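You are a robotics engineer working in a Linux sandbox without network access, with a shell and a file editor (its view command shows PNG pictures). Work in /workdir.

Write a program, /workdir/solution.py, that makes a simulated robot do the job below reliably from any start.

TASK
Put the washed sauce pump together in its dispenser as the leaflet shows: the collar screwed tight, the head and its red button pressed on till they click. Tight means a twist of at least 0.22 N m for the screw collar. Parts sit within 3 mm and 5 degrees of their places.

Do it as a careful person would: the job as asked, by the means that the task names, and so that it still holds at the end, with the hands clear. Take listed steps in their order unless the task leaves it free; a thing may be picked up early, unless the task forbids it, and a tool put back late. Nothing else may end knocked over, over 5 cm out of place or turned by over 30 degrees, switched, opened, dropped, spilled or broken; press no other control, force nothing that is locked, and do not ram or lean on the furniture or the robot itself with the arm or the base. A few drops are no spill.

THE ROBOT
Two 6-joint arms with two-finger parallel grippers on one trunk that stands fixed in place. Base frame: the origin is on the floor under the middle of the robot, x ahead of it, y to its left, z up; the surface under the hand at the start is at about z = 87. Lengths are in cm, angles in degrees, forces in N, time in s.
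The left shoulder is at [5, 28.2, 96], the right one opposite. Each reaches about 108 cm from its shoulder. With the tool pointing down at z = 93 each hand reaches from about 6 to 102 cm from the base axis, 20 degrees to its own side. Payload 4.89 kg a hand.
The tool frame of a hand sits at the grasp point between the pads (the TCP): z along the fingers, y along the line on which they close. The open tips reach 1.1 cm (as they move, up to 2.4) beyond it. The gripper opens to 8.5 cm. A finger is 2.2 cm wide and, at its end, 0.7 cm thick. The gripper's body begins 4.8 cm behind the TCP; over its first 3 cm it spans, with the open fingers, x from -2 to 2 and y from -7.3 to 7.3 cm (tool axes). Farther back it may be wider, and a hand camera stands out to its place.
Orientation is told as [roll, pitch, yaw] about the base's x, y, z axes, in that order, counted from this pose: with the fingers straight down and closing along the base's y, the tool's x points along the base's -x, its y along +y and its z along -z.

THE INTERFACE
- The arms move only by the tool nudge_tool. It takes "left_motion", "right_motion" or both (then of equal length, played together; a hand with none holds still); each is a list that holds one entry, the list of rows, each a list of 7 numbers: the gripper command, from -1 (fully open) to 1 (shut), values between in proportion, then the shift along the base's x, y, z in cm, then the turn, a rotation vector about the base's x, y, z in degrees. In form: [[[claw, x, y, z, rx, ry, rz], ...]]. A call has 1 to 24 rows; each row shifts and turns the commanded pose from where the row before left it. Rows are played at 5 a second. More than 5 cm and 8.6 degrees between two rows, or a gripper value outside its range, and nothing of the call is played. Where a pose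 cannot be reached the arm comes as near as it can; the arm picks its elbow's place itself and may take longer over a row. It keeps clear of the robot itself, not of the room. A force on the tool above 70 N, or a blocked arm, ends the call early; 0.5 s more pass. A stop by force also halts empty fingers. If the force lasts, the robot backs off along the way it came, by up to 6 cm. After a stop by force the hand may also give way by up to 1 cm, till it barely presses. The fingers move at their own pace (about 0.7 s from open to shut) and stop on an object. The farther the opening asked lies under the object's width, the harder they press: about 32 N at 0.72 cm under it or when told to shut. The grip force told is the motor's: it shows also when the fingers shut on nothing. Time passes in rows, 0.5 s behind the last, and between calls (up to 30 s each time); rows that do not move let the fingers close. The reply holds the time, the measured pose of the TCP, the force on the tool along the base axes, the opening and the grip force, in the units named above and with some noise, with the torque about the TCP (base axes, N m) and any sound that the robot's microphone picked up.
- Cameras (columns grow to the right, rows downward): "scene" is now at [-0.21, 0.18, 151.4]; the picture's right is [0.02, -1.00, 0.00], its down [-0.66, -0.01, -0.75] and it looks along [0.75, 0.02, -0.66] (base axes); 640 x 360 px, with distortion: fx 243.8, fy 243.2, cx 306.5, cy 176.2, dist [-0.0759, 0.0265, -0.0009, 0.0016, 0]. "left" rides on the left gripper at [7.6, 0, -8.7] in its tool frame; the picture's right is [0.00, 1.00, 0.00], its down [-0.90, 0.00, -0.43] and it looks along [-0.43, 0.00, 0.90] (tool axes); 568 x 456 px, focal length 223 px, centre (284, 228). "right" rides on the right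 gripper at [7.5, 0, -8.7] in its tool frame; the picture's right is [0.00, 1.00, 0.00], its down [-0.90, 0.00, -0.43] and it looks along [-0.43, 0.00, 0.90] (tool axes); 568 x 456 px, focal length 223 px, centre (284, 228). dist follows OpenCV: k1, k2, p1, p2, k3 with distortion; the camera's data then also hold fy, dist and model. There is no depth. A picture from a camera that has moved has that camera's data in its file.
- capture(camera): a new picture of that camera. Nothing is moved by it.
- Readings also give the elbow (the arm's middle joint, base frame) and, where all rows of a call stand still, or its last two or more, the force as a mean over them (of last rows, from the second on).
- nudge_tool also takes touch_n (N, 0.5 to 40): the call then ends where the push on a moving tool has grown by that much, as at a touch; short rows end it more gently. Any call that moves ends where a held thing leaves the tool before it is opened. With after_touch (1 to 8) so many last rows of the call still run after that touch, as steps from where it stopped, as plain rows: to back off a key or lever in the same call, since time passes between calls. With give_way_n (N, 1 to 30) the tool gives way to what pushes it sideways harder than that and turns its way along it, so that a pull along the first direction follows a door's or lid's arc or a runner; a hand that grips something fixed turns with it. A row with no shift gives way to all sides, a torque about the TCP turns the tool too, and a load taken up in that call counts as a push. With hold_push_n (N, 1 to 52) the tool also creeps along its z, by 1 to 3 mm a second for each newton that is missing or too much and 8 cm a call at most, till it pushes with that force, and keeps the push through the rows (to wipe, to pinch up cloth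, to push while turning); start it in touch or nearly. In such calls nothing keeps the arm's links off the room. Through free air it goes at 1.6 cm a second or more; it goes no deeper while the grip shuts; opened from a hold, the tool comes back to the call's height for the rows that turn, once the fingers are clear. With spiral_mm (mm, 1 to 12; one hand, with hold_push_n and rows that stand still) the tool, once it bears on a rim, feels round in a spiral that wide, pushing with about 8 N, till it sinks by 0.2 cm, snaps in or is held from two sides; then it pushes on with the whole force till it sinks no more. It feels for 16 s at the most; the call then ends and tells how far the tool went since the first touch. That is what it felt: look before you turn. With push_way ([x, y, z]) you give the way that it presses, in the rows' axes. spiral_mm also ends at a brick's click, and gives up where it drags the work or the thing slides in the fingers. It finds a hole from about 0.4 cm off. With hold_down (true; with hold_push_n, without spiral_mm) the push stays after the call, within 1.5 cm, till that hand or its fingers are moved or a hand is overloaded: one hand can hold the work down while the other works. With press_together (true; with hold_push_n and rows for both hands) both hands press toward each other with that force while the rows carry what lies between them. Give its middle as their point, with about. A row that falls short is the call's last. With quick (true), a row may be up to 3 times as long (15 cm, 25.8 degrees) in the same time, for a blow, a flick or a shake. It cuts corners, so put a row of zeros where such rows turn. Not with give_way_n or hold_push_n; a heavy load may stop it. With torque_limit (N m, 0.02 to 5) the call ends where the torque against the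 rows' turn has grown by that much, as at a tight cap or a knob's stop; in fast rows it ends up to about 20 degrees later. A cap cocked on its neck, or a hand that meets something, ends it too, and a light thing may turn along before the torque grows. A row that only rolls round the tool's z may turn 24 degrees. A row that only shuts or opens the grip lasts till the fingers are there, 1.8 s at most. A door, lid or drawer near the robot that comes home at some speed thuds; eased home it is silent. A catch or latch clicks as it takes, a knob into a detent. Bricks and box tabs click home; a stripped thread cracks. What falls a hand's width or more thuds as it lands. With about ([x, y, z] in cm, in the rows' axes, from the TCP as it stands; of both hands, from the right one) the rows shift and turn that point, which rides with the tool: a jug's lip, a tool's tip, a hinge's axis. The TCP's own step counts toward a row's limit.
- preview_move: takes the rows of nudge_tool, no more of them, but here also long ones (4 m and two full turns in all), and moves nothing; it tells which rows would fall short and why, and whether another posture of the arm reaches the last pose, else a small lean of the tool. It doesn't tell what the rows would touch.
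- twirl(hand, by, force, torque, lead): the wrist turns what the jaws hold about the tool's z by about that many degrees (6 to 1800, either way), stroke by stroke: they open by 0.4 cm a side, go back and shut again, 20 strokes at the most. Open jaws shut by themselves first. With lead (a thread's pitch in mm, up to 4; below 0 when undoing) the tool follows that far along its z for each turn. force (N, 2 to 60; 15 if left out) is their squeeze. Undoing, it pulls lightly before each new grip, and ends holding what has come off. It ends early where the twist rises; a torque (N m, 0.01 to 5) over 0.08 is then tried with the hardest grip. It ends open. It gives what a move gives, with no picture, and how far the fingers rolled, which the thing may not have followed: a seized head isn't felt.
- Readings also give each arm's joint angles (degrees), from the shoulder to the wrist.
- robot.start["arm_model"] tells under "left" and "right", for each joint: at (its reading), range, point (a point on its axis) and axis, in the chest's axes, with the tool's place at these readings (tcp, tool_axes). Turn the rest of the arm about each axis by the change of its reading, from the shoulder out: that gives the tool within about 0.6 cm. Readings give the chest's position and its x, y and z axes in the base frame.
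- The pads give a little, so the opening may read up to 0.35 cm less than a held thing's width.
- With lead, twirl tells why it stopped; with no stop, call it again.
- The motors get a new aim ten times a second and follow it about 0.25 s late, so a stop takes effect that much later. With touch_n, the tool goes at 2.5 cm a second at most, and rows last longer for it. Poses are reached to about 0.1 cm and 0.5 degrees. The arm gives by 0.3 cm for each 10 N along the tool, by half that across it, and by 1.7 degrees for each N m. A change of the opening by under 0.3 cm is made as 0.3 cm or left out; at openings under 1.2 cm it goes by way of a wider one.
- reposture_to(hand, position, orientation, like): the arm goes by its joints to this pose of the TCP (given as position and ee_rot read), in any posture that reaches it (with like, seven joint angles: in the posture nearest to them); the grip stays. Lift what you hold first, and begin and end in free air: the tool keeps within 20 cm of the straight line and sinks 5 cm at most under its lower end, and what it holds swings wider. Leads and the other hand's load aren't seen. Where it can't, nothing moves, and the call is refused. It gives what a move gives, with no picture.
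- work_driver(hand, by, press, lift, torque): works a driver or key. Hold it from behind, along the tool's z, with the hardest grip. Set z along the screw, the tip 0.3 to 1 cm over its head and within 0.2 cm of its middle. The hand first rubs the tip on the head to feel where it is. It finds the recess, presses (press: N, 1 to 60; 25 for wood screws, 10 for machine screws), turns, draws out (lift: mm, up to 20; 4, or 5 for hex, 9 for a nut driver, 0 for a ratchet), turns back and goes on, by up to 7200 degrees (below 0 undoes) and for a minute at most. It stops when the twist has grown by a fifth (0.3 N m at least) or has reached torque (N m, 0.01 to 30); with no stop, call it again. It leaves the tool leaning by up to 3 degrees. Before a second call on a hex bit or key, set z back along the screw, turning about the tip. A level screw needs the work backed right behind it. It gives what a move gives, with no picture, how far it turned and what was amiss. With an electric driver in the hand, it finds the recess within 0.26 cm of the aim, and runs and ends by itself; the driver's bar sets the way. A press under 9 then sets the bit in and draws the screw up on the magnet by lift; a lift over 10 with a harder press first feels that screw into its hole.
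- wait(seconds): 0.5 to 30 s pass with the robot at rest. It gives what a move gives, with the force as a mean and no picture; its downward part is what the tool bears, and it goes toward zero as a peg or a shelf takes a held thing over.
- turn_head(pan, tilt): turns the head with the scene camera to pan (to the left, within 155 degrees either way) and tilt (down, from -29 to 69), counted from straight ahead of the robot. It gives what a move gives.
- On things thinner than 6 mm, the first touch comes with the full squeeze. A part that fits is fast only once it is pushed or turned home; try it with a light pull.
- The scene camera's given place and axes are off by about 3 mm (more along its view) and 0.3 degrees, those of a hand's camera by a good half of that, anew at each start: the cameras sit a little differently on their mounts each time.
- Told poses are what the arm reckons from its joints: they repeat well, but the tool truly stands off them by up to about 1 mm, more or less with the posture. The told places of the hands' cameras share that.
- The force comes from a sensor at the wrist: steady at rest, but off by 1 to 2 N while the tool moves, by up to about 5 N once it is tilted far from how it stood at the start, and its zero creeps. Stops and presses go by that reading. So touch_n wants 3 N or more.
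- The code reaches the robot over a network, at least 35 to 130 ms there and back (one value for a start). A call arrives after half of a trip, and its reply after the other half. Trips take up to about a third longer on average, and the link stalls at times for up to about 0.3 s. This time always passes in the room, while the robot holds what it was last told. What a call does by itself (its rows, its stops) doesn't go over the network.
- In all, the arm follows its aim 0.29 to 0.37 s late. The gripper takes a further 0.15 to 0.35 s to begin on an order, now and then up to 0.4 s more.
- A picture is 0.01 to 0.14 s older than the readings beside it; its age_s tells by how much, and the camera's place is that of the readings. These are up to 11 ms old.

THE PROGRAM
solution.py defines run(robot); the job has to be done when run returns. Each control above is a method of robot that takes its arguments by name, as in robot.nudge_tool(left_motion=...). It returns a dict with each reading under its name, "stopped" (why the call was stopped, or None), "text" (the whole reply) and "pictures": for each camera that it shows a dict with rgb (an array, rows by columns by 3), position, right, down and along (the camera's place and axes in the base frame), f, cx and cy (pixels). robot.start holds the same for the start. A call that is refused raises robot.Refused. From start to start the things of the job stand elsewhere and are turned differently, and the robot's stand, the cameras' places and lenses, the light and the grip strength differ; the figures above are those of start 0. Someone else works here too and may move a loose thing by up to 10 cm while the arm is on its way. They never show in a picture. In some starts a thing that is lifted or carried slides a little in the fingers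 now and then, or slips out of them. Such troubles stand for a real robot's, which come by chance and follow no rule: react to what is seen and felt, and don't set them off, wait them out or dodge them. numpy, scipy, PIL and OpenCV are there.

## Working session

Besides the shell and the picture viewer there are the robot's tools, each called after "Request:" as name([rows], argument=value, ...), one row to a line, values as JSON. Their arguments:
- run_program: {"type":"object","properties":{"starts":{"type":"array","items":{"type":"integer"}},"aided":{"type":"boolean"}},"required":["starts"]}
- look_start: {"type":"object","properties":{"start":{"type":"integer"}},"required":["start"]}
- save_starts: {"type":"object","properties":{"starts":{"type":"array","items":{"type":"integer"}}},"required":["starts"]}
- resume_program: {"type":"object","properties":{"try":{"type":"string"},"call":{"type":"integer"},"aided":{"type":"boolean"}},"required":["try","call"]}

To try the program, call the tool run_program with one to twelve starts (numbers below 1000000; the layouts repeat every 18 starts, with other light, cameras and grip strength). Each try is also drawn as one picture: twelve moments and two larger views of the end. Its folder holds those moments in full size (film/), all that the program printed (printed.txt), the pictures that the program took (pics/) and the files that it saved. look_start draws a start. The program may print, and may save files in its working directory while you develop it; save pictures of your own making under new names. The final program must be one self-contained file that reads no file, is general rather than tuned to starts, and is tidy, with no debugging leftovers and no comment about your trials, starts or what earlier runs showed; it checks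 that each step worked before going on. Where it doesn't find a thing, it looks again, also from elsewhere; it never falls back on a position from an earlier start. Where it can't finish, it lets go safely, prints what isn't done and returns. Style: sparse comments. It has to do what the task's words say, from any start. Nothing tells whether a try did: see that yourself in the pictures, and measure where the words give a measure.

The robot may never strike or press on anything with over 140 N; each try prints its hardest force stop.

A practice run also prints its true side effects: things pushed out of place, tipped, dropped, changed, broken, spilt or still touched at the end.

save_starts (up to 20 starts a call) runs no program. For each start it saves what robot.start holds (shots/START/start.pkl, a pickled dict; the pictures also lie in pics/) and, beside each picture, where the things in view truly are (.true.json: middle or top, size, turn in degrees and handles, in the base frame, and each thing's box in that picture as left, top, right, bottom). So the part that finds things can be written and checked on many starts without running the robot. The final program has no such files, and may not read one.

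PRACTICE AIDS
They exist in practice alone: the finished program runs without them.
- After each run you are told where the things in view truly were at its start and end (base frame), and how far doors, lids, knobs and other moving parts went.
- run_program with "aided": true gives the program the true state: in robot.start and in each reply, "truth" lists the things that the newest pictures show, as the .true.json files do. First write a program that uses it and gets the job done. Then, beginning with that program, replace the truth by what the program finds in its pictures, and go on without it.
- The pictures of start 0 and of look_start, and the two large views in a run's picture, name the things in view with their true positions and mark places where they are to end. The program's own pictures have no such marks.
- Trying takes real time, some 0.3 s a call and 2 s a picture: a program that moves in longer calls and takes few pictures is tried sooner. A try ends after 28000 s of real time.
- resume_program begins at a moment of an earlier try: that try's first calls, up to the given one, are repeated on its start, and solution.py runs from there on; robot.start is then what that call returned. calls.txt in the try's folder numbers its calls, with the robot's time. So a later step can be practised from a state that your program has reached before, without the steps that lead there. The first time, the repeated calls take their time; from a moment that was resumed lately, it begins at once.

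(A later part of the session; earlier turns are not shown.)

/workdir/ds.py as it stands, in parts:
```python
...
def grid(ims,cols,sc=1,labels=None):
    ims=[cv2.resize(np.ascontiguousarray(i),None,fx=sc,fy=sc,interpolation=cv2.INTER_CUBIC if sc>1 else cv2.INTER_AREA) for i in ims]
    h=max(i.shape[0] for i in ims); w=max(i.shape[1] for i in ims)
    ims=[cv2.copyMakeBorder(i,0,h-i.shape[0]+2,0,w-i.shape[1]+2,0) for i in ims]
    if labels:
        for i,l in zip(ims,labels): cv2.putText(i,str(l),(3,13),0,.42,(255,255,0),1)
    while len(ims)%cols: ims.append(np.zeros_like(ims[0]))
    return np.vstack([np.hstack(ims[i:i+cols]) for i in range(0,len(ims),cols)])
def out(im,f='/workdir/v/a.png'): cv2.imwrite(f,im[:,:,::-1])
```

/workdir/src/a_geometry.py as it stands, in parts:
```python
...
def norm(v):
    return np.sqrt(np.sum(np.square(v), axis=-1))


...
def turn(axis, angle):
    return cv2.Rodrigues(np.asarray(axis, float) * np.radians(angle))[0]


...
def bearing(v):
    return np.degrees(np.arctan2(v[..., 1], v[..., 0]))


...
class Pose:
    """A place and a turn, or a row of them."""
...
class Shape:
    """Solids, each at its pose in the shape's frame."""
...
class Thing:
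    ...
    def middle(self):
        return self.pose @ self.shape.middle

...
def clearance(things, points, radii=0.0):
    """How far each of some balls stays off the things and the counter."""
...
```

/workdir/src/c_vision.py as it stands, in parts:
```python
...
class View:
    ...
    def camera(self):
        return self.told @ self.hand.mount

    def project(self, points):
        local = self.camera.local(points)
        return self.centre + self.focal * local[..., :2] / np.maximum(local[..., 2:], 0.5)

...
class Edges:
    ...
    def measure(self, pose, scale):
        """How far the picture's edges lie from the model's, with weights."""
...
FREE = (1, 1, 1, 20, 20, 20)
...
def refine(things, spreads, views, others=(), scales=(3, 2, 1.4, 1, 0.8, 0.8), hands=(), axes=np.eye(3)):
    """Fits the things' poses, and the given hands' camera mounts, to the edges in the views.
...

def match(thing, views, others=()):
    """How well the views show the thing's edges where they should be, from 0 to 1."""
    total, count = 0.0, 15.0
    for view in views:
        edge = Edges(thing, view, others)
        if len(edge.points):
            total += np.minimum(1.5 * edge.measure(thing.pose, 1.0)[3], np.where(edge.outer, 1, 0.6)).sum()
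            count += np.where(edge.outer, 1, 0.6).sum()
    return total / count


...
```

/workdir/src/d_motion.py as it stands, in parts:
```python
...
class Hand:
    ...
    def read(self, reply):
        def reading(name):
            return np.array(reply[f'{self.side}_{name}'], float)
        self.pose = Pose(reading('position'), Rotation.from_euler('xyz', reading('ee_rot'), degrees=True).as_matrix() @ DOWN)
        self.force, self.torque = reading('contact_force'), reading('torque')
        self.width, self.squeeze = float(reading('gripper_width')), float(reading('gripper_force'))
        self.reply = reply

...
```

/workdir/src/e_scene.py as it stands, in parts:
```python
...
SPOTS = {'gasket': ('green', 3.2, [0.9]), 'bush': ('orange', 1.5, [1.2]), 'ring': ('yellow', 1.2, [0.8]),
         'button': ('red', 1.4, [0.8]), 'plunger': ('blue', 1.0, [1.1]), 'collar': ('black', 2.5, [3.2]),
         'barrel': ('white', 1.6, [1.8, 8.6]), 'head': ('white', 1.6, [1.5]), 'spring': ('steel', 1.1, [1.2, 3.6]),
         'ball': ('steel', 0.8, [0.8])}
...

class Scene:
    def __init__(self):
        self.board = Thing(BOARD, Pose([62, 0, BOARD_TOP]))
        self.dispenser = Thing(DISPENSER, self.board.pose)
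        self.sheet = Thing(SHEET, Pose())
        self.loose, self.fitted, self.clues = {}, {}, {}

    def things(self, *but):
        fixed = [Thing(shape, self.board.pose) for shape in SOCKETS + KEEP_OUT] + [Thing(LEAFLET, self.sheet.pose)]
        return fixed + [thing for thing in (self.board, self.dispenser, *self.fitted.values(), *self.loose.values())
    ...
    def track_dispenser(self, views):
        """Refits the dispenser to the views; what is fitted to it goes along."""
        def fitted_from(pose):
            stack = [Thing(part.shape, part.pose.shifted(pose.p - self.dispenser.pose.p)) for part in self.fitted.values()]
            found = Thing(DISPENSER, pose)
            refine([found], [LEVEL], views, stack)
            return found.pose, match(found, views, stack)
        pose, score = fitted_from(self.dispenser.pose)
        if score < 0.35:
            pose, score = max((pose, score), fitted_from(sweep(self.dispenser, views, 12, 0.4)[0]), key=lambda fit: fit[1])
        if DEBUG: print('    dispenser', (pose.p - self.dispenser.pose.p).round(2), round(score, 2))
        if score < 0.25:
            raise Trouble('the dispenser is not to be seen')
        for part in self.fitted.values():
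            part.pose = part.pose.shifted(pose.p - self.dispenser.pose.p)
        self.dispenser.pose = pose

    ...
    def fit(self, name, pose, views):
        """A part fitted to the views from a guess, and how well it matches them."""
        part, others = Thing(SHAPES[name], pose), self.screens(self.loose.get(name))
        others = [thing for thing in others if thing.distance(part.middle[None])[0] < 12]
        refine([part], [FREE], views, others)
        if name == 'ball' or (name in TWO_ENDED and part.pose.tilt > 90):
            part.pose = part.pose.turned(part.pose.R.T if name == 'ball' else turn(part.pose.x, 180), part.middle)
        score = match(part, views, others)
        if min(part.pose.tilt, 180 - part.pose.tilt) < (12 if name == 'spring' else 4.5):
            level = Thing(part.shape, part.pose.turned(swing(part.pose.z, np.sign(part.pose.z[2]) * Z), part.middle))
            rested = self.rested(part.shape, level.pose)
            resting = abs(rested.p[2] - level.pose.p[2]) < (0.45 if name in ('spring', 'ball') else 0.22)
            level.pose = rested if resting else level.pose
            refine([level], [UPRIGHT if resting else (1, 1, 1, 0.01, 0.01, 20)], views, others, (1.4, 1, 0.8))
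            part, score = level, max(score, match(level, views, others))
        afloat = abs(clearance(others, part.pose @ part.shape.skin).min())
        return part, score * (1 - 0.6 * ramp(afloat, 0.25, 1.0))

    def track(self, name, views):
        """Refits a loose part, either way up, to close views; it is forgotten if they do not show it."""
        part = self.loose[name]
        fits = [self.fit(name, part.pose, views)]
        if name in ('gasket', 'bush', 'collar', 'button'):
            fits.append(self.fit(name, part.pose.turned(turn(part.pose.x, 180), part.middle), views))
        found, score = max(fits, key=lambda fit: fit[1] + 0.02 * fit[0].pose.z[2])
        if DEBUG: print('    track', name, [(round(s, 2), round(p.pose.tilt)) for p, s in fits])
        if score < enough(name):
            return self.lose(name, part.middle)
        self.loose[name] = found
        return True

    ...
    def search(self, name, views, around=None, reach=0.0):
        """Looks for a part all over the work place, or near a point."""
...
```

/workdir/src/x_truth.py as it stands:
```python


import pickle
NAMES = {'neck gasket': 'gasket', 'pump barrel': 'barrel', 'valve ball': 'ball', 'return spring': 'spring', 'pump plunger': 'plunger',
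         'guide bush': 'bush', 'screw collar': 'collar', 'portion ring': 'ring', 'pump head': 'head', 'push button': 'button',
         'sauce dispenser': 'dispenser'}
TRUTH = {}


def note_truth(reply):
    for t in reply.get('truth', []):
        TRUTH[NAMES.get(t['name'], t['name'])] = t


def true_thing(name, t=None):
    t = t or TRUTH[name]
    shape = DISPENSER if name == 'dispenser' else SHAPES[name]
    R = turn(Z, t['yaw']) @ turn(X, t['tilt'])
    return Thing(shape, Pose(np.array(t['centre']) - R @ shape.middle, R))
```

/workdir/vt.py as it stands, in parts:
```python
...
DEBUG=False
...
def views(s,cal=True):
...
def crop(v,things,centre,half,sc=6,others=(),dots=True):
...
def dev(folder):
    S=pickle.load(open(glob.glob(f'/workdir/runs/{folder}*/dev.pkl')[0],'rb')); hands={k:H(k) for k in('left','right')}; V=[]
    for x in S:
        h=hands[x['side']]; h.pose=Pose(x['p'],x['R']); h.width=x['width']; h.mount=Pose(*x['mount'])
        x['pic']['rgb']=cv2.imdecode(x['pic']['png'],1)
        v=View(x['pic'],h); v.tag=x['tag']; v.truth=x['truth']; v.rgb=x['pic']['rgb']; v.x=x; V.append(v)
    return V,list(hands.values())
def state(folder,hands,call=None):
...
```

```bash
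cd /workdir; cat runs/019_start9/printed.txt | sed 's/np.float64//g' | head -150
```

```text
    dispenser [-0.17 -0.16 -0.  ] 0.56
== gasket call 26
    dispenser [ 0.01 -0.03 -0.  ] 0.78
    track gasket [((0.63), 0), ((0.41), 180)]
  plan left cost 0.04 final True lean 0/0 open 2.05 hold [0.   1.57 2.92] err [ 0.03 -0.03  0.07] tilt 0/0
  last 0.55
  down gasket d [-0.04 -0.09 -0.23] w 2.08 F [-0.1  0.   1.2] Tz 0.02 roll 7  
  closed gasket d [-0.   -0.04 -0.19] w 1.22 F [0.1 0.3 0.9] Tz 0.02 roll 7  
  load [(0.49), (0.45), (0.45)] moved [ 0.01 -0.06  0.05] turned [-0.1 -1.4 -0.2] err [ 0.08 -0.14 -0.11] tilt 1.5/1 w 1.22
  aligned true [-0.1  0.1 99.9] tilt 1 yaw -123.0
  entered gasket d [-0.02  0.02  0.02] w 1.22 F [-0.8 -0.2  0.9] Tz 0.0 roll -7  
  seated gasket d [ 0.04 -0.   -0.2 ] w 1.22 F [ 0.1 -0.4  2. ] Tz 0.03 roll -7  
    dispenser [ 0.01 -0.01 -0.  ] 0.76
  check off [-0.02 -0.05 -0.01] tilt 1.1 yaw -1.8 m 0.70 | true [ 0.  -0.1 99. ] tilt 0 yaw -124.0 | disp [ 0.04 -0.06] -90.0
== barrel call 62
    track barrel [((0.69), 0)]
  plan left cost 0.01 final True lean 0/0 open 5.30 hold [ 0.    0.   11.29] err [ 0.03 -0.04  0.  ] tilt 0/0
  last 0.63
  down barrel d [ 0.06  0.01 -0.05] w 5.28 F [-0.1  0.   0.7] Tz 0.01 roll 0  
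  closed barrel d [ 0.04  0.01 -0.04] w 3.26 F [ 0.  -0.1  0.9] Tz 0.02 roll 1  
  load [(0.54), (0.34), (0.29)] moved [-0.08 -0.03  0.04] turned [-0.  0.  0.] err [ 0.06 -0.09 -0.08] tilt 0.3/0 w 3.26
  aligned true [  0.    0.1 104.8] tilt 0 yaw -112.0
  entered barrel d [ 0.04 -0.08  7.6 ] w 3.26 F [-0.3 -0.1  0.4] Tz 0.0 roll -5  
  seated barrel d [-0.   -0.03 -0.05] w 3.26 F [-0.1  0.1  1.4] Tz 0.02 roll -5 STOP 
    dispenser [-0.01 -0.01 -0.  ] 0.76
  check off [-0.06 -0.03  0.07] tilt 0.2 yaw 0.5 m 0.57 | true [-0.1  0.  95.9] tilt 0 yaw -112.0 | disp [ 0.03 -0.07] -90.0
== ball call 89
    track ball [((0.26), 0)]
  plan left cost 0.04 final True lean 0/0 open 3.60 hold [0.   0.   2.74] err [ 0.08 -0.01 -0.03] tilt 0/0
  last 0.16
  down ball d [ 0.03  0.01 -0.06] w 3.58 F [-0.3 -0.4  1.3] Tz 0.01 roll -1  
  closed ball d [ 0.02  0.01 -0.06] w 1.6 F [-0.3 -0.1  1.3] Tz 0.01 roll -1  
  load [(0.13), (0.08), (0.06)] moved [ 0.01  0.01 -0.02] turned [-0.   0.1 -0. ] err [ 0.1  -0.06  0.01] tilt 0.3/0 w 1.6
  aligned true [  0.    0.  102.1] tilt 0 yaw -39.0
  entered ball d [-0.02 -0.02  0.02] w 1.6 F [-0.3 -0.5  0.9] Tz 0.01 roll -6  
  seated ball d [-0.02 -0.02  0.02] w 1.6 F [-0.3 -0.5  0.9] Tz 0.01 roll -6  
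== spring call 111
    track spring [((0.28), 0)]
  plan left cost 0.02 final True lean 0/0 open 4.10 hold [0.   0.   5.63] err [ 0.02 -0.04  0.05] tilt 0/0
  last 0.17
  down spring d [ 0.02 -0.01  0.08] w 4.06 F [ 0.1 -0.4  0.9] Tz 0.01 roll 5  
  closed spring d [ 0.02 -0.01  0.08] w 2.05 F [-0.3 -0.4  1.2] Tz 0.0 roll 5  
  load [(0.22), (0.17), (0.16)] moved [-0.02 -0.05  0.06] turned [ 0.  -2.8  0. ] err [-0.02 -0.03 -0.09] tilt 3.1/0 w 2.05
  aligned true [  0.    0.  103.6] tilt 3 yaw -19.0
  entered spring d [ 0.02 -0.01  2.29] w 2.05 F [ 0.3 -0.4  0.8] Tz 0.0 roll -5  
  seated spring d [-0.   -0.   -0.24] w 2.05 F [-0.3 -0.4  1.2] Tz 0.0 roll -5  
== plunger call 135
    dispenser [-0.06  0.04 -0.  ] 0.78
    track plunger [((0.57), 0)]
  plan right cost 0.01 final True lean 0/0 open 3.20 hold [0.   0.   9.65] err [-0.06 -0.05  0.  ] tilt 0/0
  last 0.52
  down plunger d [ 0.02 -0.07  0.03] w 3.23 F [-0.4 -0.5  0.7] Tz 0.02 roll -5  
  closed plunger d [ 0.02 -0.08  0.04] w 1.15 F [0.3 0.  0.8] Tz 0.03 roll -5  
  load [(0.56), (0.49), (0.47)] moved [-0.01 -0.04 -0.2 ] turned [-0.4 -1.5 -0.5] err [ 0.02 -0.1   0.23] tilt 1.4/0 w 1.15
  aligned true [  0.    0.  105.8] tilt 2 yaw -73.0
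  entered plunger d [ 0.04 -0.03  2.24] w 1.15 F [-0.2 -0.1  0.4] Tz 0.02 roll -3  
  seated plunger d [-0.06 -0.03  0.22] w 1.15 F [-0.4 -0.3  1.2] Tz 0.01 roll -2 STOP 
    dispenser [-0.01 -0.01 -0.  ] 0.77
  check off [-0.18 -0.09  0.03] tilt 0.2 yaw 2.0 m 0.67 | true [ -0.2  -0.1 102.5] tilt 0 yaw -73.0 | disp [-0.04 -0.04] -90.0
== bush call 170
    dispenser [ 0.07 -0.04 -0.  ] 0.72
    track bush [((0.65), 0), ((0.22), 180)]
  plan left cost 0.08 final True lean 0/0 open 5.20 hold [0.  0.  3.3] err [ 0.03 -0.04  0.  ] tilt 0/0
  last 0.58
  down bush d [-0.02 -0.05 -0.  ] w 5.25 F [-0.1  0.   1.1] Tz 0.0 roll -20  
  closed bush d [-0.02 -0.06  0.02] w 3.14 F [ 0.4 -0.1  1.6] Tz 0.0 roll -20  
  load [(0.44), (0.4), (0.01)] moved [-0.02 -0.05  0.03] turned [-0.  -0.1  0.1] err [ 0.04 -0.08 -0.06] tilt 0.3/1 w 3.14
  aligned true [ -0.2  -0.1 108.6] tilt 0 yaw -78.0
  entered bush d [-0.14 -0.09  6.37] w 3.14 F [0.2 0.3 1.6] Tz 0.02 roll -5  
  seated bush d [-0.01 -0.   -0.01] w 3.14 F [ 0.3 -0.1  1.9] Tz 0.0 roll -5 STOP 
    dispenser [ 0.03  0.01 -0.  ] 0.73
  check off [-0.12  0.    0.04] tilt 1.0 yaw 5.5 m 0.64 | true [ -0.1   0.  100.9] tilt 0 yaw -77.0 | disp [ 0.06 -0.06] -90.0
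== collar call 205
    dispenser [-0.09  0.03 -0.  ] 0.77
    track collar [((0.53), 0), ((0.33), 180)]
  plan right cost 0.01 final True lean 0/0 open 7.50 hold [0.   0.   4.81] err [-0.04 -0.05 -0.05] tilt 0/0
  last 0.47
  down collar d [ 0.04 -0.08 -0.04] w 7.49 F [ 0.3 -0.2  0.5] Tz 0.03 roll -5  
  closed collar d [ 0.04 -0.09 -0.03] w 5.41 F [ 0.5 -0.2  0.6] Tz 0.04 roll -5  
  load [(0.53), (0.49), (0.26)] moved [-0.04 -0.    0.01] turned [-0.1 -0.4 -0.3] err [ 0.03  0.01 -0.02] tilt 0.5/0 w 5.41
  aligned true [  0.    0.  105.9] tilt 0 yaw -139.0
  entered collar d [0.02 0.02 3.72] w 5.41 F [ 0.4 -0.2  0.2] Tz 0.03 roll -2  
  seated collar d [ 0.   -0.02  0.03] w 5.41 F [-0.7 -0.5  0.2] Tz 0.03 roll -2 STOP 
  stroke 0.0 d [0. 0. 0.] w 5.44 F [-0.2 -0.1  4. ] Tz 0.03 roll -110  
  stroke 240.38511956795162 d [0. 0. 0.] w 5.47 F [3.3 0.1 2.9] Tz 0.06 roll -110  
  stroke 480.453720472108 d [0. 0. 0.] w 5.44 F [ 0.  -0.1  3.5] Tz 0.06 roll -111  
  stroke 720.8696053385647 d [0. 0. 0.] w 5.44 F [-0.6  0.   0. ] Tz 0.06 roll -110  
      * 258 stopped in row 18 (right hand): the torque grew by the amount asked; the commanded pose is now the measured one | []
  stroke 960.8966148178765 d [0. 0. 0.] w 5.47 F [-0.1  0.8  0.9] Tz -0.18 roll 4 STOP 
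  tighten 0.13 d [0. 0. 0.] w 5.47 F [ 0.1 -0.4  0.7] Tz 0.18 roll 4  
  tighten 0.2 d [0. 0. 0.] w 5.47 F [-0.1 -0.1  0.6] Tz 0.25 roll 3  
  tighten 0.2 d [0. 0. 0.] w 5.47 F [ 0.3 -0.1  0.7] Tz 0.25 roll 1  
  tighten 0.27 d [0. 0. 0.] w 5.47 F [-0.1  0.1  0.4] Tz 0.32 roll -0  
  tighten 0.36 d [0. 0. 0.] w 5.47 F [0.  0.2 0.8] Tz 0.41 roll -2  
  tighten 0.41 d [0. 0. 0.] w 5.47 F [0.1 0.2 1.1] Tz 0.46 roll -3  
    dispenser [-0.01 -0.02 -0.  ] 0.78
  check off [-0.01 -0.02  0.02] tilt 0.2 yaw -0.4 m 0.61 | true [  0.   0. 100.] tilt 0 yaw -152.0 | disp [-0.04 -0.05] -90.0
== ring call 272
    track ring [((0.62), 0)]
  plan right cost 0.10 final True lean 0/0 open 4.50 hold [0.   0.   2.71] err [ 0.01 -0.01 -0.  ] tilt 0/0
  last 0.67
  down ring d [-0.01 -0.01  0.01] w 4.48 F [-0.1 -0.3  1.1] Tz 0.04 roll -2  
  closed ring d [-0.01 -0.01  0.01] w 2.43 F [-0.1 -0.1  1. ] Tz 0.03 roll -2  
  load [(0.29), (0.24), (0.01)] moved [ 0.   -0.02 -0.  ] turned [-0.  -0.7 -0. ] err [-0.07 -0.05  0.01] tilt 0.6/0 w 2.43
  aligned true [  0.1   0.  108.2] tilt 0 yaw -104.0
  entered ring d [-0.04  0.02  4.26] w 2.43 F [-0.3 -0.3  0.8] Tz 0.03 roll -1  
  seated ring d [-0.08  0.03  0.05] w 2.43 F [ 0.  -0.2  1.6] Tz 0.03 roll -1 STOP 
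    dispenser [-0.02  0.   -0.  ] 0.74
  check off [-0.06 -0.01  0.09] tilt 0.3 yaw -2.1 m 0.46 | true [ -0.1   0.  102.9] tilt 0 yaw -104.0 | disp [-0.06 -0.05] -90.0
== head call 299
    label 143.5 223.5
    track head [((0.45), 0)]
  plan right cost 0.06 final True lean 0/0 open 5.40 hold [0.   0.   2.95] err [-0.73 -5.24  0.05] tilt 0/0
  last 0.39
  down head d [ 0.06  0.12 -0.07] w 5.41 F [0.2 0.  1.1] Tz 0.0 roll 17  
  closed head d [ 0.06  0.12 -0.05] w 3.36 F [ 0.2 -0.1  1.3] Tz 0.0 roll 17  
  load [(0.18), (0.06), (0.05)] moved [ 0.02 -0.03 -0.11] turned [ 0.  -1.3  0.5] err [ 0.11 -5.37  0.11] tilt 1.3/1 w 3.36
  aligned true [  0.    2.7 109.2] tilt 1 yaw 91.0
  entered head d [-0.05 -0.03  0.97] w 3.36 F [-0.4 -0.2  2.2] Tz 0.02 roll 16 STOP 
  seated head d [-0.05 -0.03  0.97] w 3.36 F [-0.4 -0.2  2.2] Tz 0.02 roll 16 STOP 
  press  d [-0.04 -0.03  0.95] w 3.36 F [-0.1 -0.2  5.2] Tz 0.02 roll 16  
  press  d [-0.04 -0.01  0.87] w 3.36 F [-0.2 -0.6  7.5] Tz 0.02 roll 16  
  press  d [-0.02  0.01  0.81] w 3.36 F [-0.3 -0.6  9.3] Tz 0.03 roll 16  
  press  d [0.04 0.04 0.59] w 3.36 F [-0.2 -0.6  9.1] Tz 0.01 roll 16  
  press  d [-0.03  0.01  0.52] w 3.36 F [ 0.1 -0.2 11.5] Tz 0.0 roll 16  
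  press  d [-0.01  0.03  0.48] w 3.36 F [-0.2 -0.5 13.8] Tz 0.01 roll 16  
  press  d [-0.02  0.04  0.42] w 3.36 F [-0.6 -1.  17.3] Tz 0.01 roll 16  
  press  d [-0.01  0.01  0.37] w 3.36 F [-0.6 -0.5 19.7] Tz 0.02 roll 16  
      * 327 None | ['heard: snap']
  press  d [ 0.    0.03 -0.01] w 3.36 F [-1.  -0.8 17.3] Tz 0.03 roll 16  
    dispenser [ 0.01  0.01 -0.  ] 0.75
  check off [-0.05 -0.   -0.02] tilt 1.1 yaw -84.0 m 0.42 | true [ -0.1   2.6 107.5] tilt 0 yaw 91.0 | disp [-0.04 -0.04] -90.0
== button call 336
    dispenser [ 0.1  -0.05 -0.  ] 0.71
    track button [((0.8), 0), ((0.58), 180)]
  plan left cost 0.01 final True lean 0/0 open 5.00 hold [0.   0.   2.67] err [ 0.04 -0.03 -0.02] tilt 0/0
  last 0.71
  down button d [ 0.01 -0.01  0.02] w 4.99 F [-0.4 -0.4  0.7] Tz 0.01 roll -4  
  closed button d [ 0.01 -0.01  0.02] w 3.01 F [-0.7 -0.6  1. ] Tz 0.01 roll -4  
  load [(0.48), (0.43), (0.07)] moved [-0.01 -0.02  0.04] turned [0.  0.4 0. ] err [ 0.01 -0.01 -0.04] tilt 0.4/0 w 3.01
  aligned true [ -0.1  -0.1 110.2] tilt 1 yaw 146.0
  entered button d [-0.04 -0.01  0.1 ] w 3.01 F [-0.5 -0.6  2.2] Tz 0.01 roll -5  
  seated button d [-0.05 -0.    0.1 ] w 3.01 F [-0.3 -0.3  1.2] Tz 0.0 roll -5 STOP 
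  press  d [-0.05 -0.01  0.09] w 3.01 F [-0.7 -0.2  4.5] Tz 0.0 roll -5  
  press  d [-0.03 -0.02  0.07] w 3.01 F [-0.8 -0.2  8.4] Tz 0.0 roll -5  
      * 365 None | ['heard: snap']
  press  d [-0.01 -0.06 -0.01] w 3.01 F [-1.3  0.3 11.1] Tz 0.0 roll -5  
    dispenser [-0.   -0.01 -0.  ] 0.7
  check off [-0.09  0.03 -0.02] tilt 0.9 yaw 14.7 m 0.66 | true [ -0.1   0.  109. ] tilt 1 yaw 146.0 | disp [ 0.06 -0.1 ] -90.0
```

View /workdir/runs/019_start9/film.png

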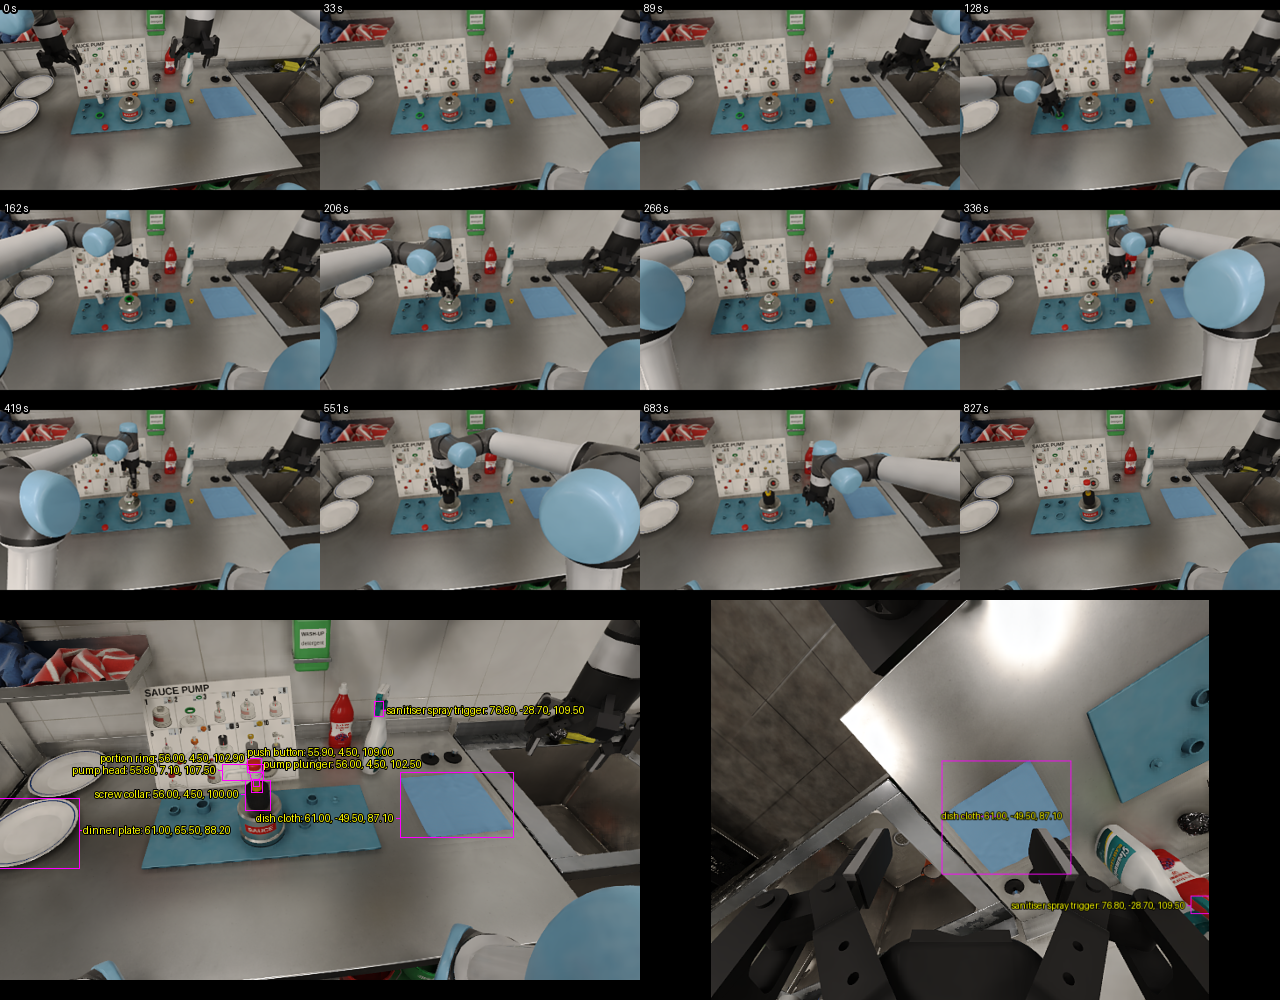

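```bash
cd /workdir; cat > t13.py <<'E'
from vt import *
V,hands=dev('019_start9'); sc=state('019_start9',hands,299)
h=sc.loose['head']; print(h.pose.p,bearing(h.pose.x),h.pose.tilt)
ims=[]
for i,v in enumerate(V):
    if v.tag=='head' or i<12:
        c=v.project(h.pose.p)
        if 0<c[0]<568 and 0<c[1]<400:
            print(i,v.tag,v.x['call'],v.hand.side,v.tool.p)
            ims.append(crop(v,[h],h.pose.p,75,2))
out(grid(ims[:16],4))
E
python3 t13.py; cat ds.py
```

```text
[ 47.55 -13.6   87.8 ] -96.83272496595492 0.0012583001619088554
2  7 left [ 59.19  31.73 110.82]
3  9 left [ 59.18  12.73 110.8 ]
4  11 left [ 59.22  12.72 110.83]
6  16 right [ 59.39 -22.27 110.96]
7  18 right [ 59.4  -22.29 110.8 ]
8  20 right [ 59.25 -22.28 110.77]
9  22 right [ 59.23  -3.28 110.78]
10  24 right [ 59.18  -3.3  110.79]
11  26 right [ 59.38  -3.31 110.77]
92 head 301 right [ 42.96   4.41 104.71]
93 head 303 right [ 47.26 -16.14  99.34]
94 head 305 right [ 47.24 -16.14  99.37]
95 head 307 right [ 47.15 -16.12  99.31]
96 head 309 right [ 47.59 -13.74  95.33]
97 head 314 right [ 56.11   4.57 112.54]
99 head 332 right [ 56.01   4.46 113.46]
100 head 334 right [ 56.02   4.46 113.46]
101 head 336 right [ 56.03   4.46 113.44]
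import pickle,cv2,numpy as np,glob
def load(s):
    f=sorted(glob.glob(f'/workdir/runs/*_start{s}/shots.pkl'))[-1]
    S=pickle.load(open(f,'rb'))
    for x in S: x['pic']['rgb']=cv2.imdecode(x['pic']['png'],1)
    return S
def grid(ims,cols,sc=1,labels=None):
    ims=[cv2.resize(np.ascontiguousarray(i),None,fx=sc,fy=sc,interpolation=cv2.INTER_CUBIC if sc>1 else cv2.INTER_AREA) for i in ims]
    h=max(i.shape[0] for i in ims); w=max(i.shape[1] for i in ims)
    ims=[cv2.copyMakeBorder(i,0,h-i.shape[0]+2,0,w-i.shape[1]+2,0) for i in ims]
    if labels:
        for i,l in zip(ims,labels): cv2.putText(i,str(l),(3,13),0,.42,(255,255,0),1)
    while len(ims)%cols: ims.append(np.zeros_like(ims[0]))
    return np.vstack([np.hstack(ims[i:i+cols]) for i in range(0,len(ims),cols)])
def out(im,f='/workdir/v/a.png'): cv2.imwrite(f,im[:,:,::-1])
```

View /workdir/v/a.png

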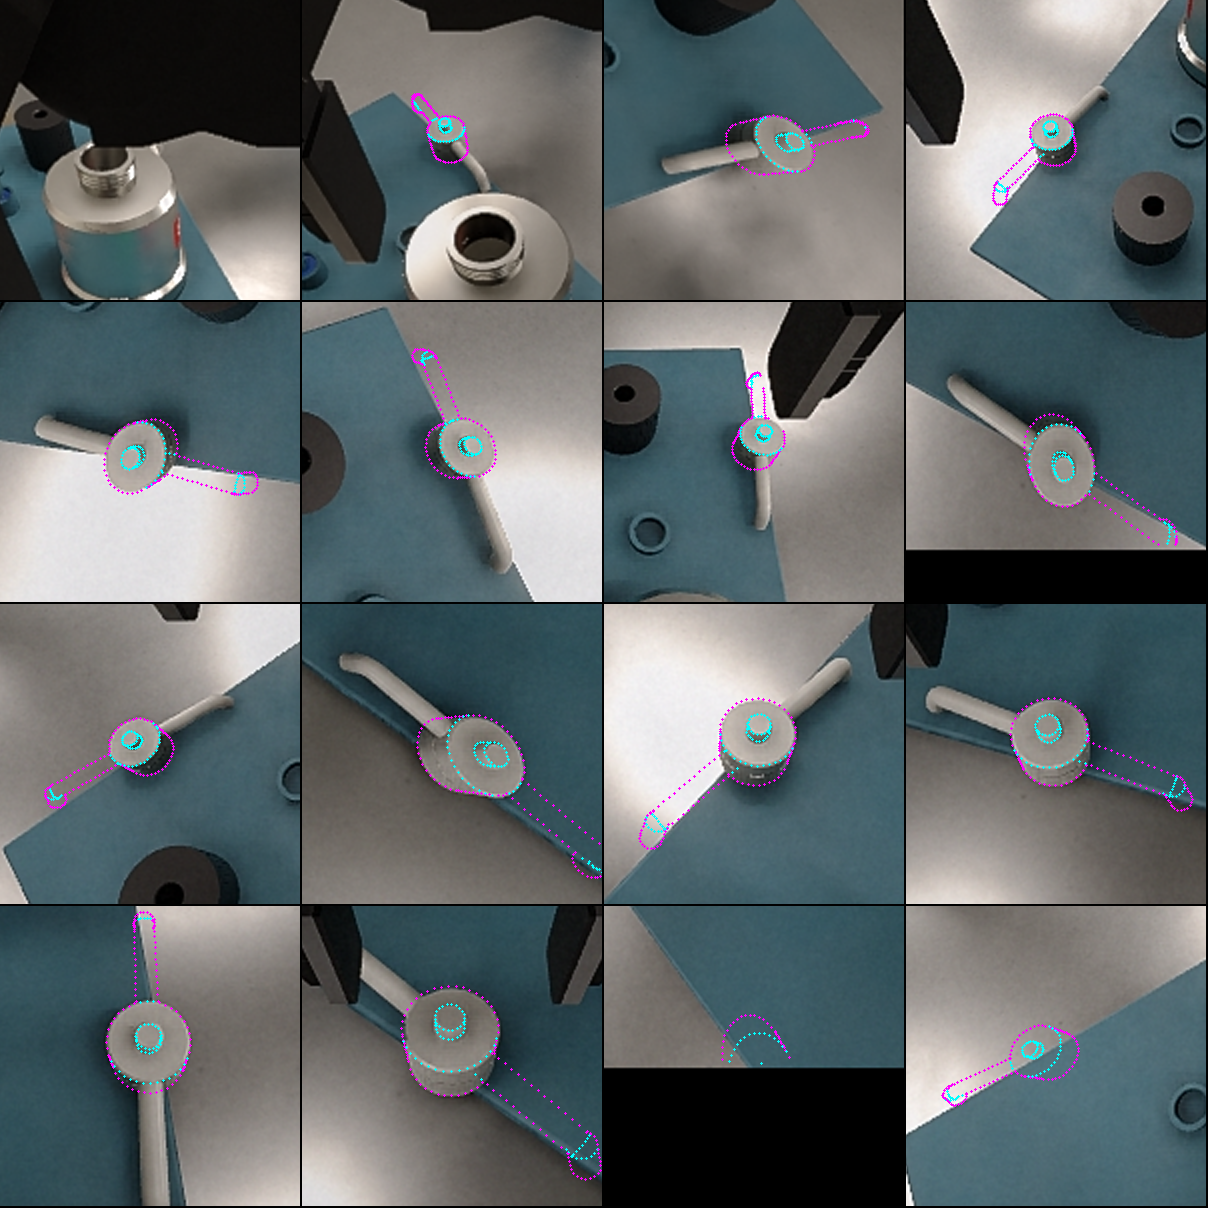

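```bash
cd /workdir; cat > t13.py <<'E'
from vt import *
V,hands=dev('019_start9'); sc=state('019_start9',hands,299)
ims=[];lab=[]
for i,v in enumerate(V):
    if v.tag in('ball','spring') or (v.tag=='barrel' and v.x['call']>82) or (v.tag=='plunger' and v.x['call']<145):
        c=sc.dispenser.pose.p+13*Z
        q=v.project(c)
        if 0<q[0]<568 and 0<q[1]<400 and norm(v.camera.p-c)<20:
            print(i,v.tag,v.x['call'],v.hand.side,v.tool.p,v.camera.p)
            ims.append(crop(v,[],c,50,3)); lab.append(f"{v.tag} {v.x['call']}")
out(grid(ims[:16],4,labels=lab))
E
python3 t13.py
```

```text
30 barrel 85 left [ 55.96   4.51 108.04] [ 61.75   9.47 116.7 ]
31 barrel 87 left [ 55.98   4.5  108.04] [ 49.02   7.69 116.74]
32 barrel 89 left [ 55.98   4.5  108.04] [ 56.01  -3.08 116.8 ]
37 ball 102 left [ 56.02   4.41 106.08] [ 49.3    8.17 114.76]
38 ball 105 left [ 56.05   4.42 103.96] [ 49.43   8.12 112.67]
39 ball 111 left [ 62.9    1.24 105.91] [ 55.97   4.35 114.65]
44 spring 124 left [ 56.09   4.42 108.93] [ 49.41   8.17 117.62]
45 spring 127 left [ 56.18   4.38 107.08] [ 49.96   7.97 116.17]
46 spring 135 left [ 62.91   1.3  105.95] [ 55.95   4.45 114.64]
47 plunger 139 right [ 56.     4.53 107.94] [ 62.19   0.39 116.65]
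48 plunger 141 right [ 56.     4.39 107.98] [ 49.73   0.44 116.72]
49 plunger 143 right [ 56.01   4.39 107.99] [ 55.19  11.67 116.71]
```

View /workdir/v/a.png

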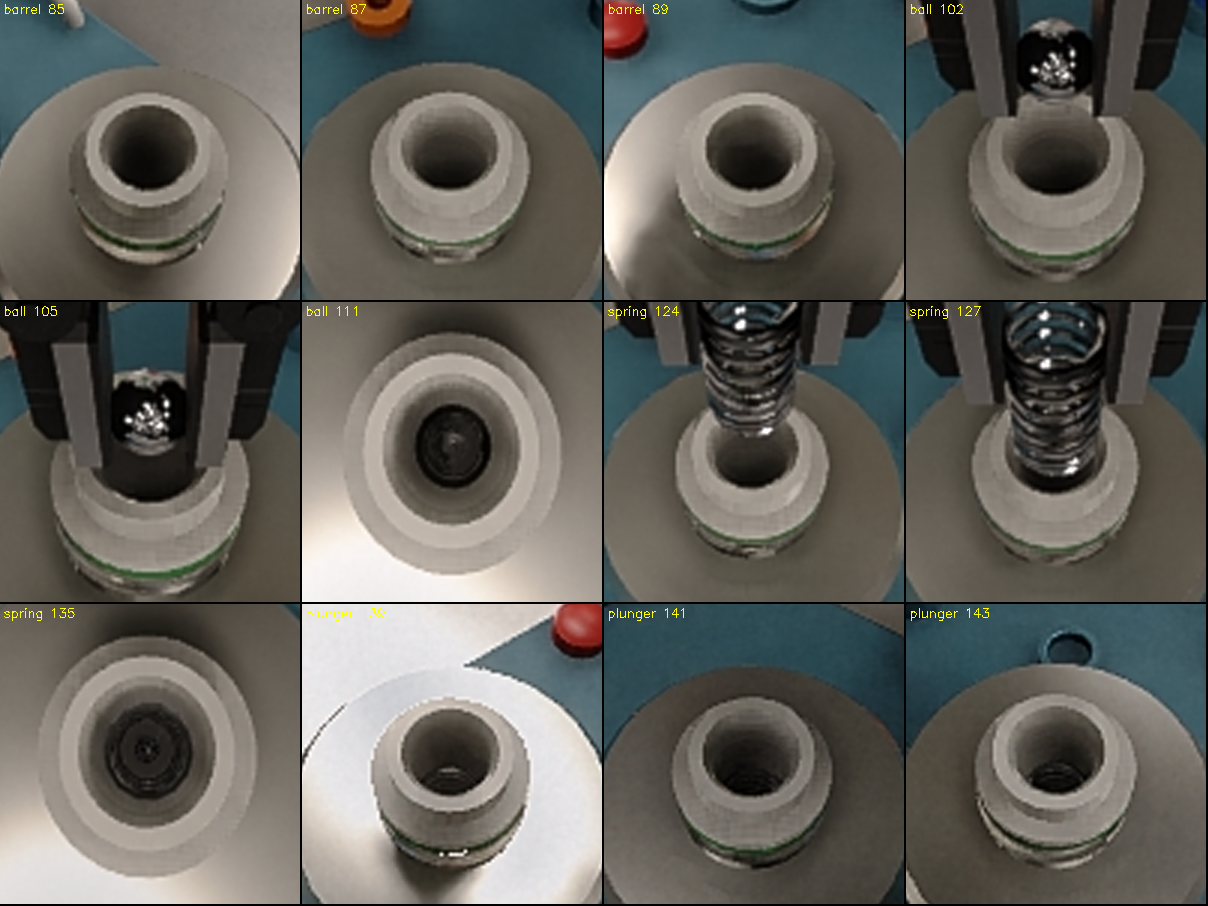

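```bash
cd /workdir; python3 - <<'E'
import re
def sub(f,a,b,n=1):
    s=open(f).read(); assert s.count(a)>=1,(f,a); open(f,'w').write(s.replace(a,b) if n==0 else s.replace(a,b,n))
# remove debug lines
s=open('src/e_scene.py').read()
open('src/e_scene.py','w').write(''.join(l for l in s.splitlines(True) if 'if DEBUG' not in l))
sub('src/c_vision.py','def match(thing, views, others=()):','def match(thing, views, others=(), scale=1.0):')
sub('src/c_vision.py','edge.measure(thing.pose, 1.0)[3]','edge.measure(thing.pose, scale)[3]')
sub('src/e_scene.py','''class Scene:
''','''def find_spout(head, views, others):
    """Turns the head about its own axis to where the views show its spout."""
    body, spout = Thing(Shape(head.shape.pieces[0]), head.pose), Shape(*head.shape.pieces[1:])
    if match(body, views, others) > 0.2:
        head.pose = max((head.pose @ Pose(R=turn(Z, angle)) for angle in range(0, 360, 6)),
                        key=lambda pose: match(Thing(spout, pose), views[:3], [body, *others], scale=3))
        refine([head], [FREE], views, others)


class Scene:
''')
sub('src/e_scene.py','''        refine([part], [FREE], views, others)
        if name == 'ball' or''','''        refine([part], [FREE], views, others)
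        if name == 'head':
            find_spout(part, views, others)
        if name == 'ball' or''')
sub('src/e_scene.py','''        afloat = abs(''','''        if SPOTS[name][0] == 'steel' and clearance(others, part.middle[None])[0] < 0.45:
            return part, 0.0
        afloat = abs(''')
sub('src/e_scene.py',"if name in ('gasket', 'bush', 'collar', 'button'):","if name in ('gasket', 'bush', 'collar', 'head', 'button'):")
E
cat t5.py; cat > t13.py <<'E'
from vt import *
V,hands=dev('019_start9'); sc=state('019_start9',hands,299)
t=time.time(); sc.loose.pop('head'); print(sc.search('head',V[:12]),time.time()-t); h=sc.loose['head']; print(h.pose.p,bearing(h.pose.x),h.pose.tilt, match(h,V[:12]))
sc=state('019_start9',hands,299)
t=time.time(); print(sc.track('head',V[93:96]),time.time()-t); h=sc.loose['head']; print(h.pose.p,bearing(h.pose.x),h.pose.tilt, match(h,V[93:96]))
V,hands=dev('018_start9'); sc=state('018_start9',hands)
t=time.time(); sc.loose.pop('head'); print(sc.search('head',V[:12]),time.time()-t); h=sc.loose['head']; print(h.pose.p,bearing(h.pose.x),h.pose.tilt, match(h,V[:12]))
E
python3 t13.py
```

```text
import vt
from vt import *
def test(s,S,T,hands,first):
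    sc=Scene(); sc.find_board(first); sc.find_fixtures(S); sc.calibrate(S,hands)
    o=[]; t0=time.time()
    for n in SPOTS:
        if not sc.search(n,S): o.append(f'{n} NONE !!'); continue
        p=sc.loose[n]; e=norm(p.middle-T[n]['centre']); tt=T[n]['tilt']
        if n in TWO_ENDED: tt=min(tt,180-tt)
        o.append(f"{n[:4]} {match(p,S,sc.screens(p)):.2f}"+(f' e{e:.1f} t{p.pose.tilt:.0f}/{tt:.0f} !!' if e>.4 or (n!='ball' and abs(p.pose.tilt-tt)>6) else ''))
    print(s,' | '.join(o),round(time.time()-t0),flush=True)
for a in sys.argv[1:] or STARTS:
    if isinstance(a,str) and '_' in a:
        V,hands=dev(a); S=V[:12]
        for h in hands: h.mount=Pose()
        test(a,S,S[-1].truth,hands,[S[4],S[10]])
    else:
        V,hands=views(int(a),False); test(a,[v for v in V if v.tag=='survey'],V[17].truth,hands,[V[4],V[13]])
True 15.716086864471436
[ 47.54 -13.59  87.8 ] 83.99936479782893 0.001521949172464661 0.5169012538513804
True 0.9666407108306885
[ 47.55 -13.63  87.8 ] 83.74793954936577 0.0009321339422718377 0.6870674643205402
True 15.975893020629883
[ 47.53 -13.58  87.8 ] 83.89464730424058 0.0015295168414231944 0.5242551075456378
```

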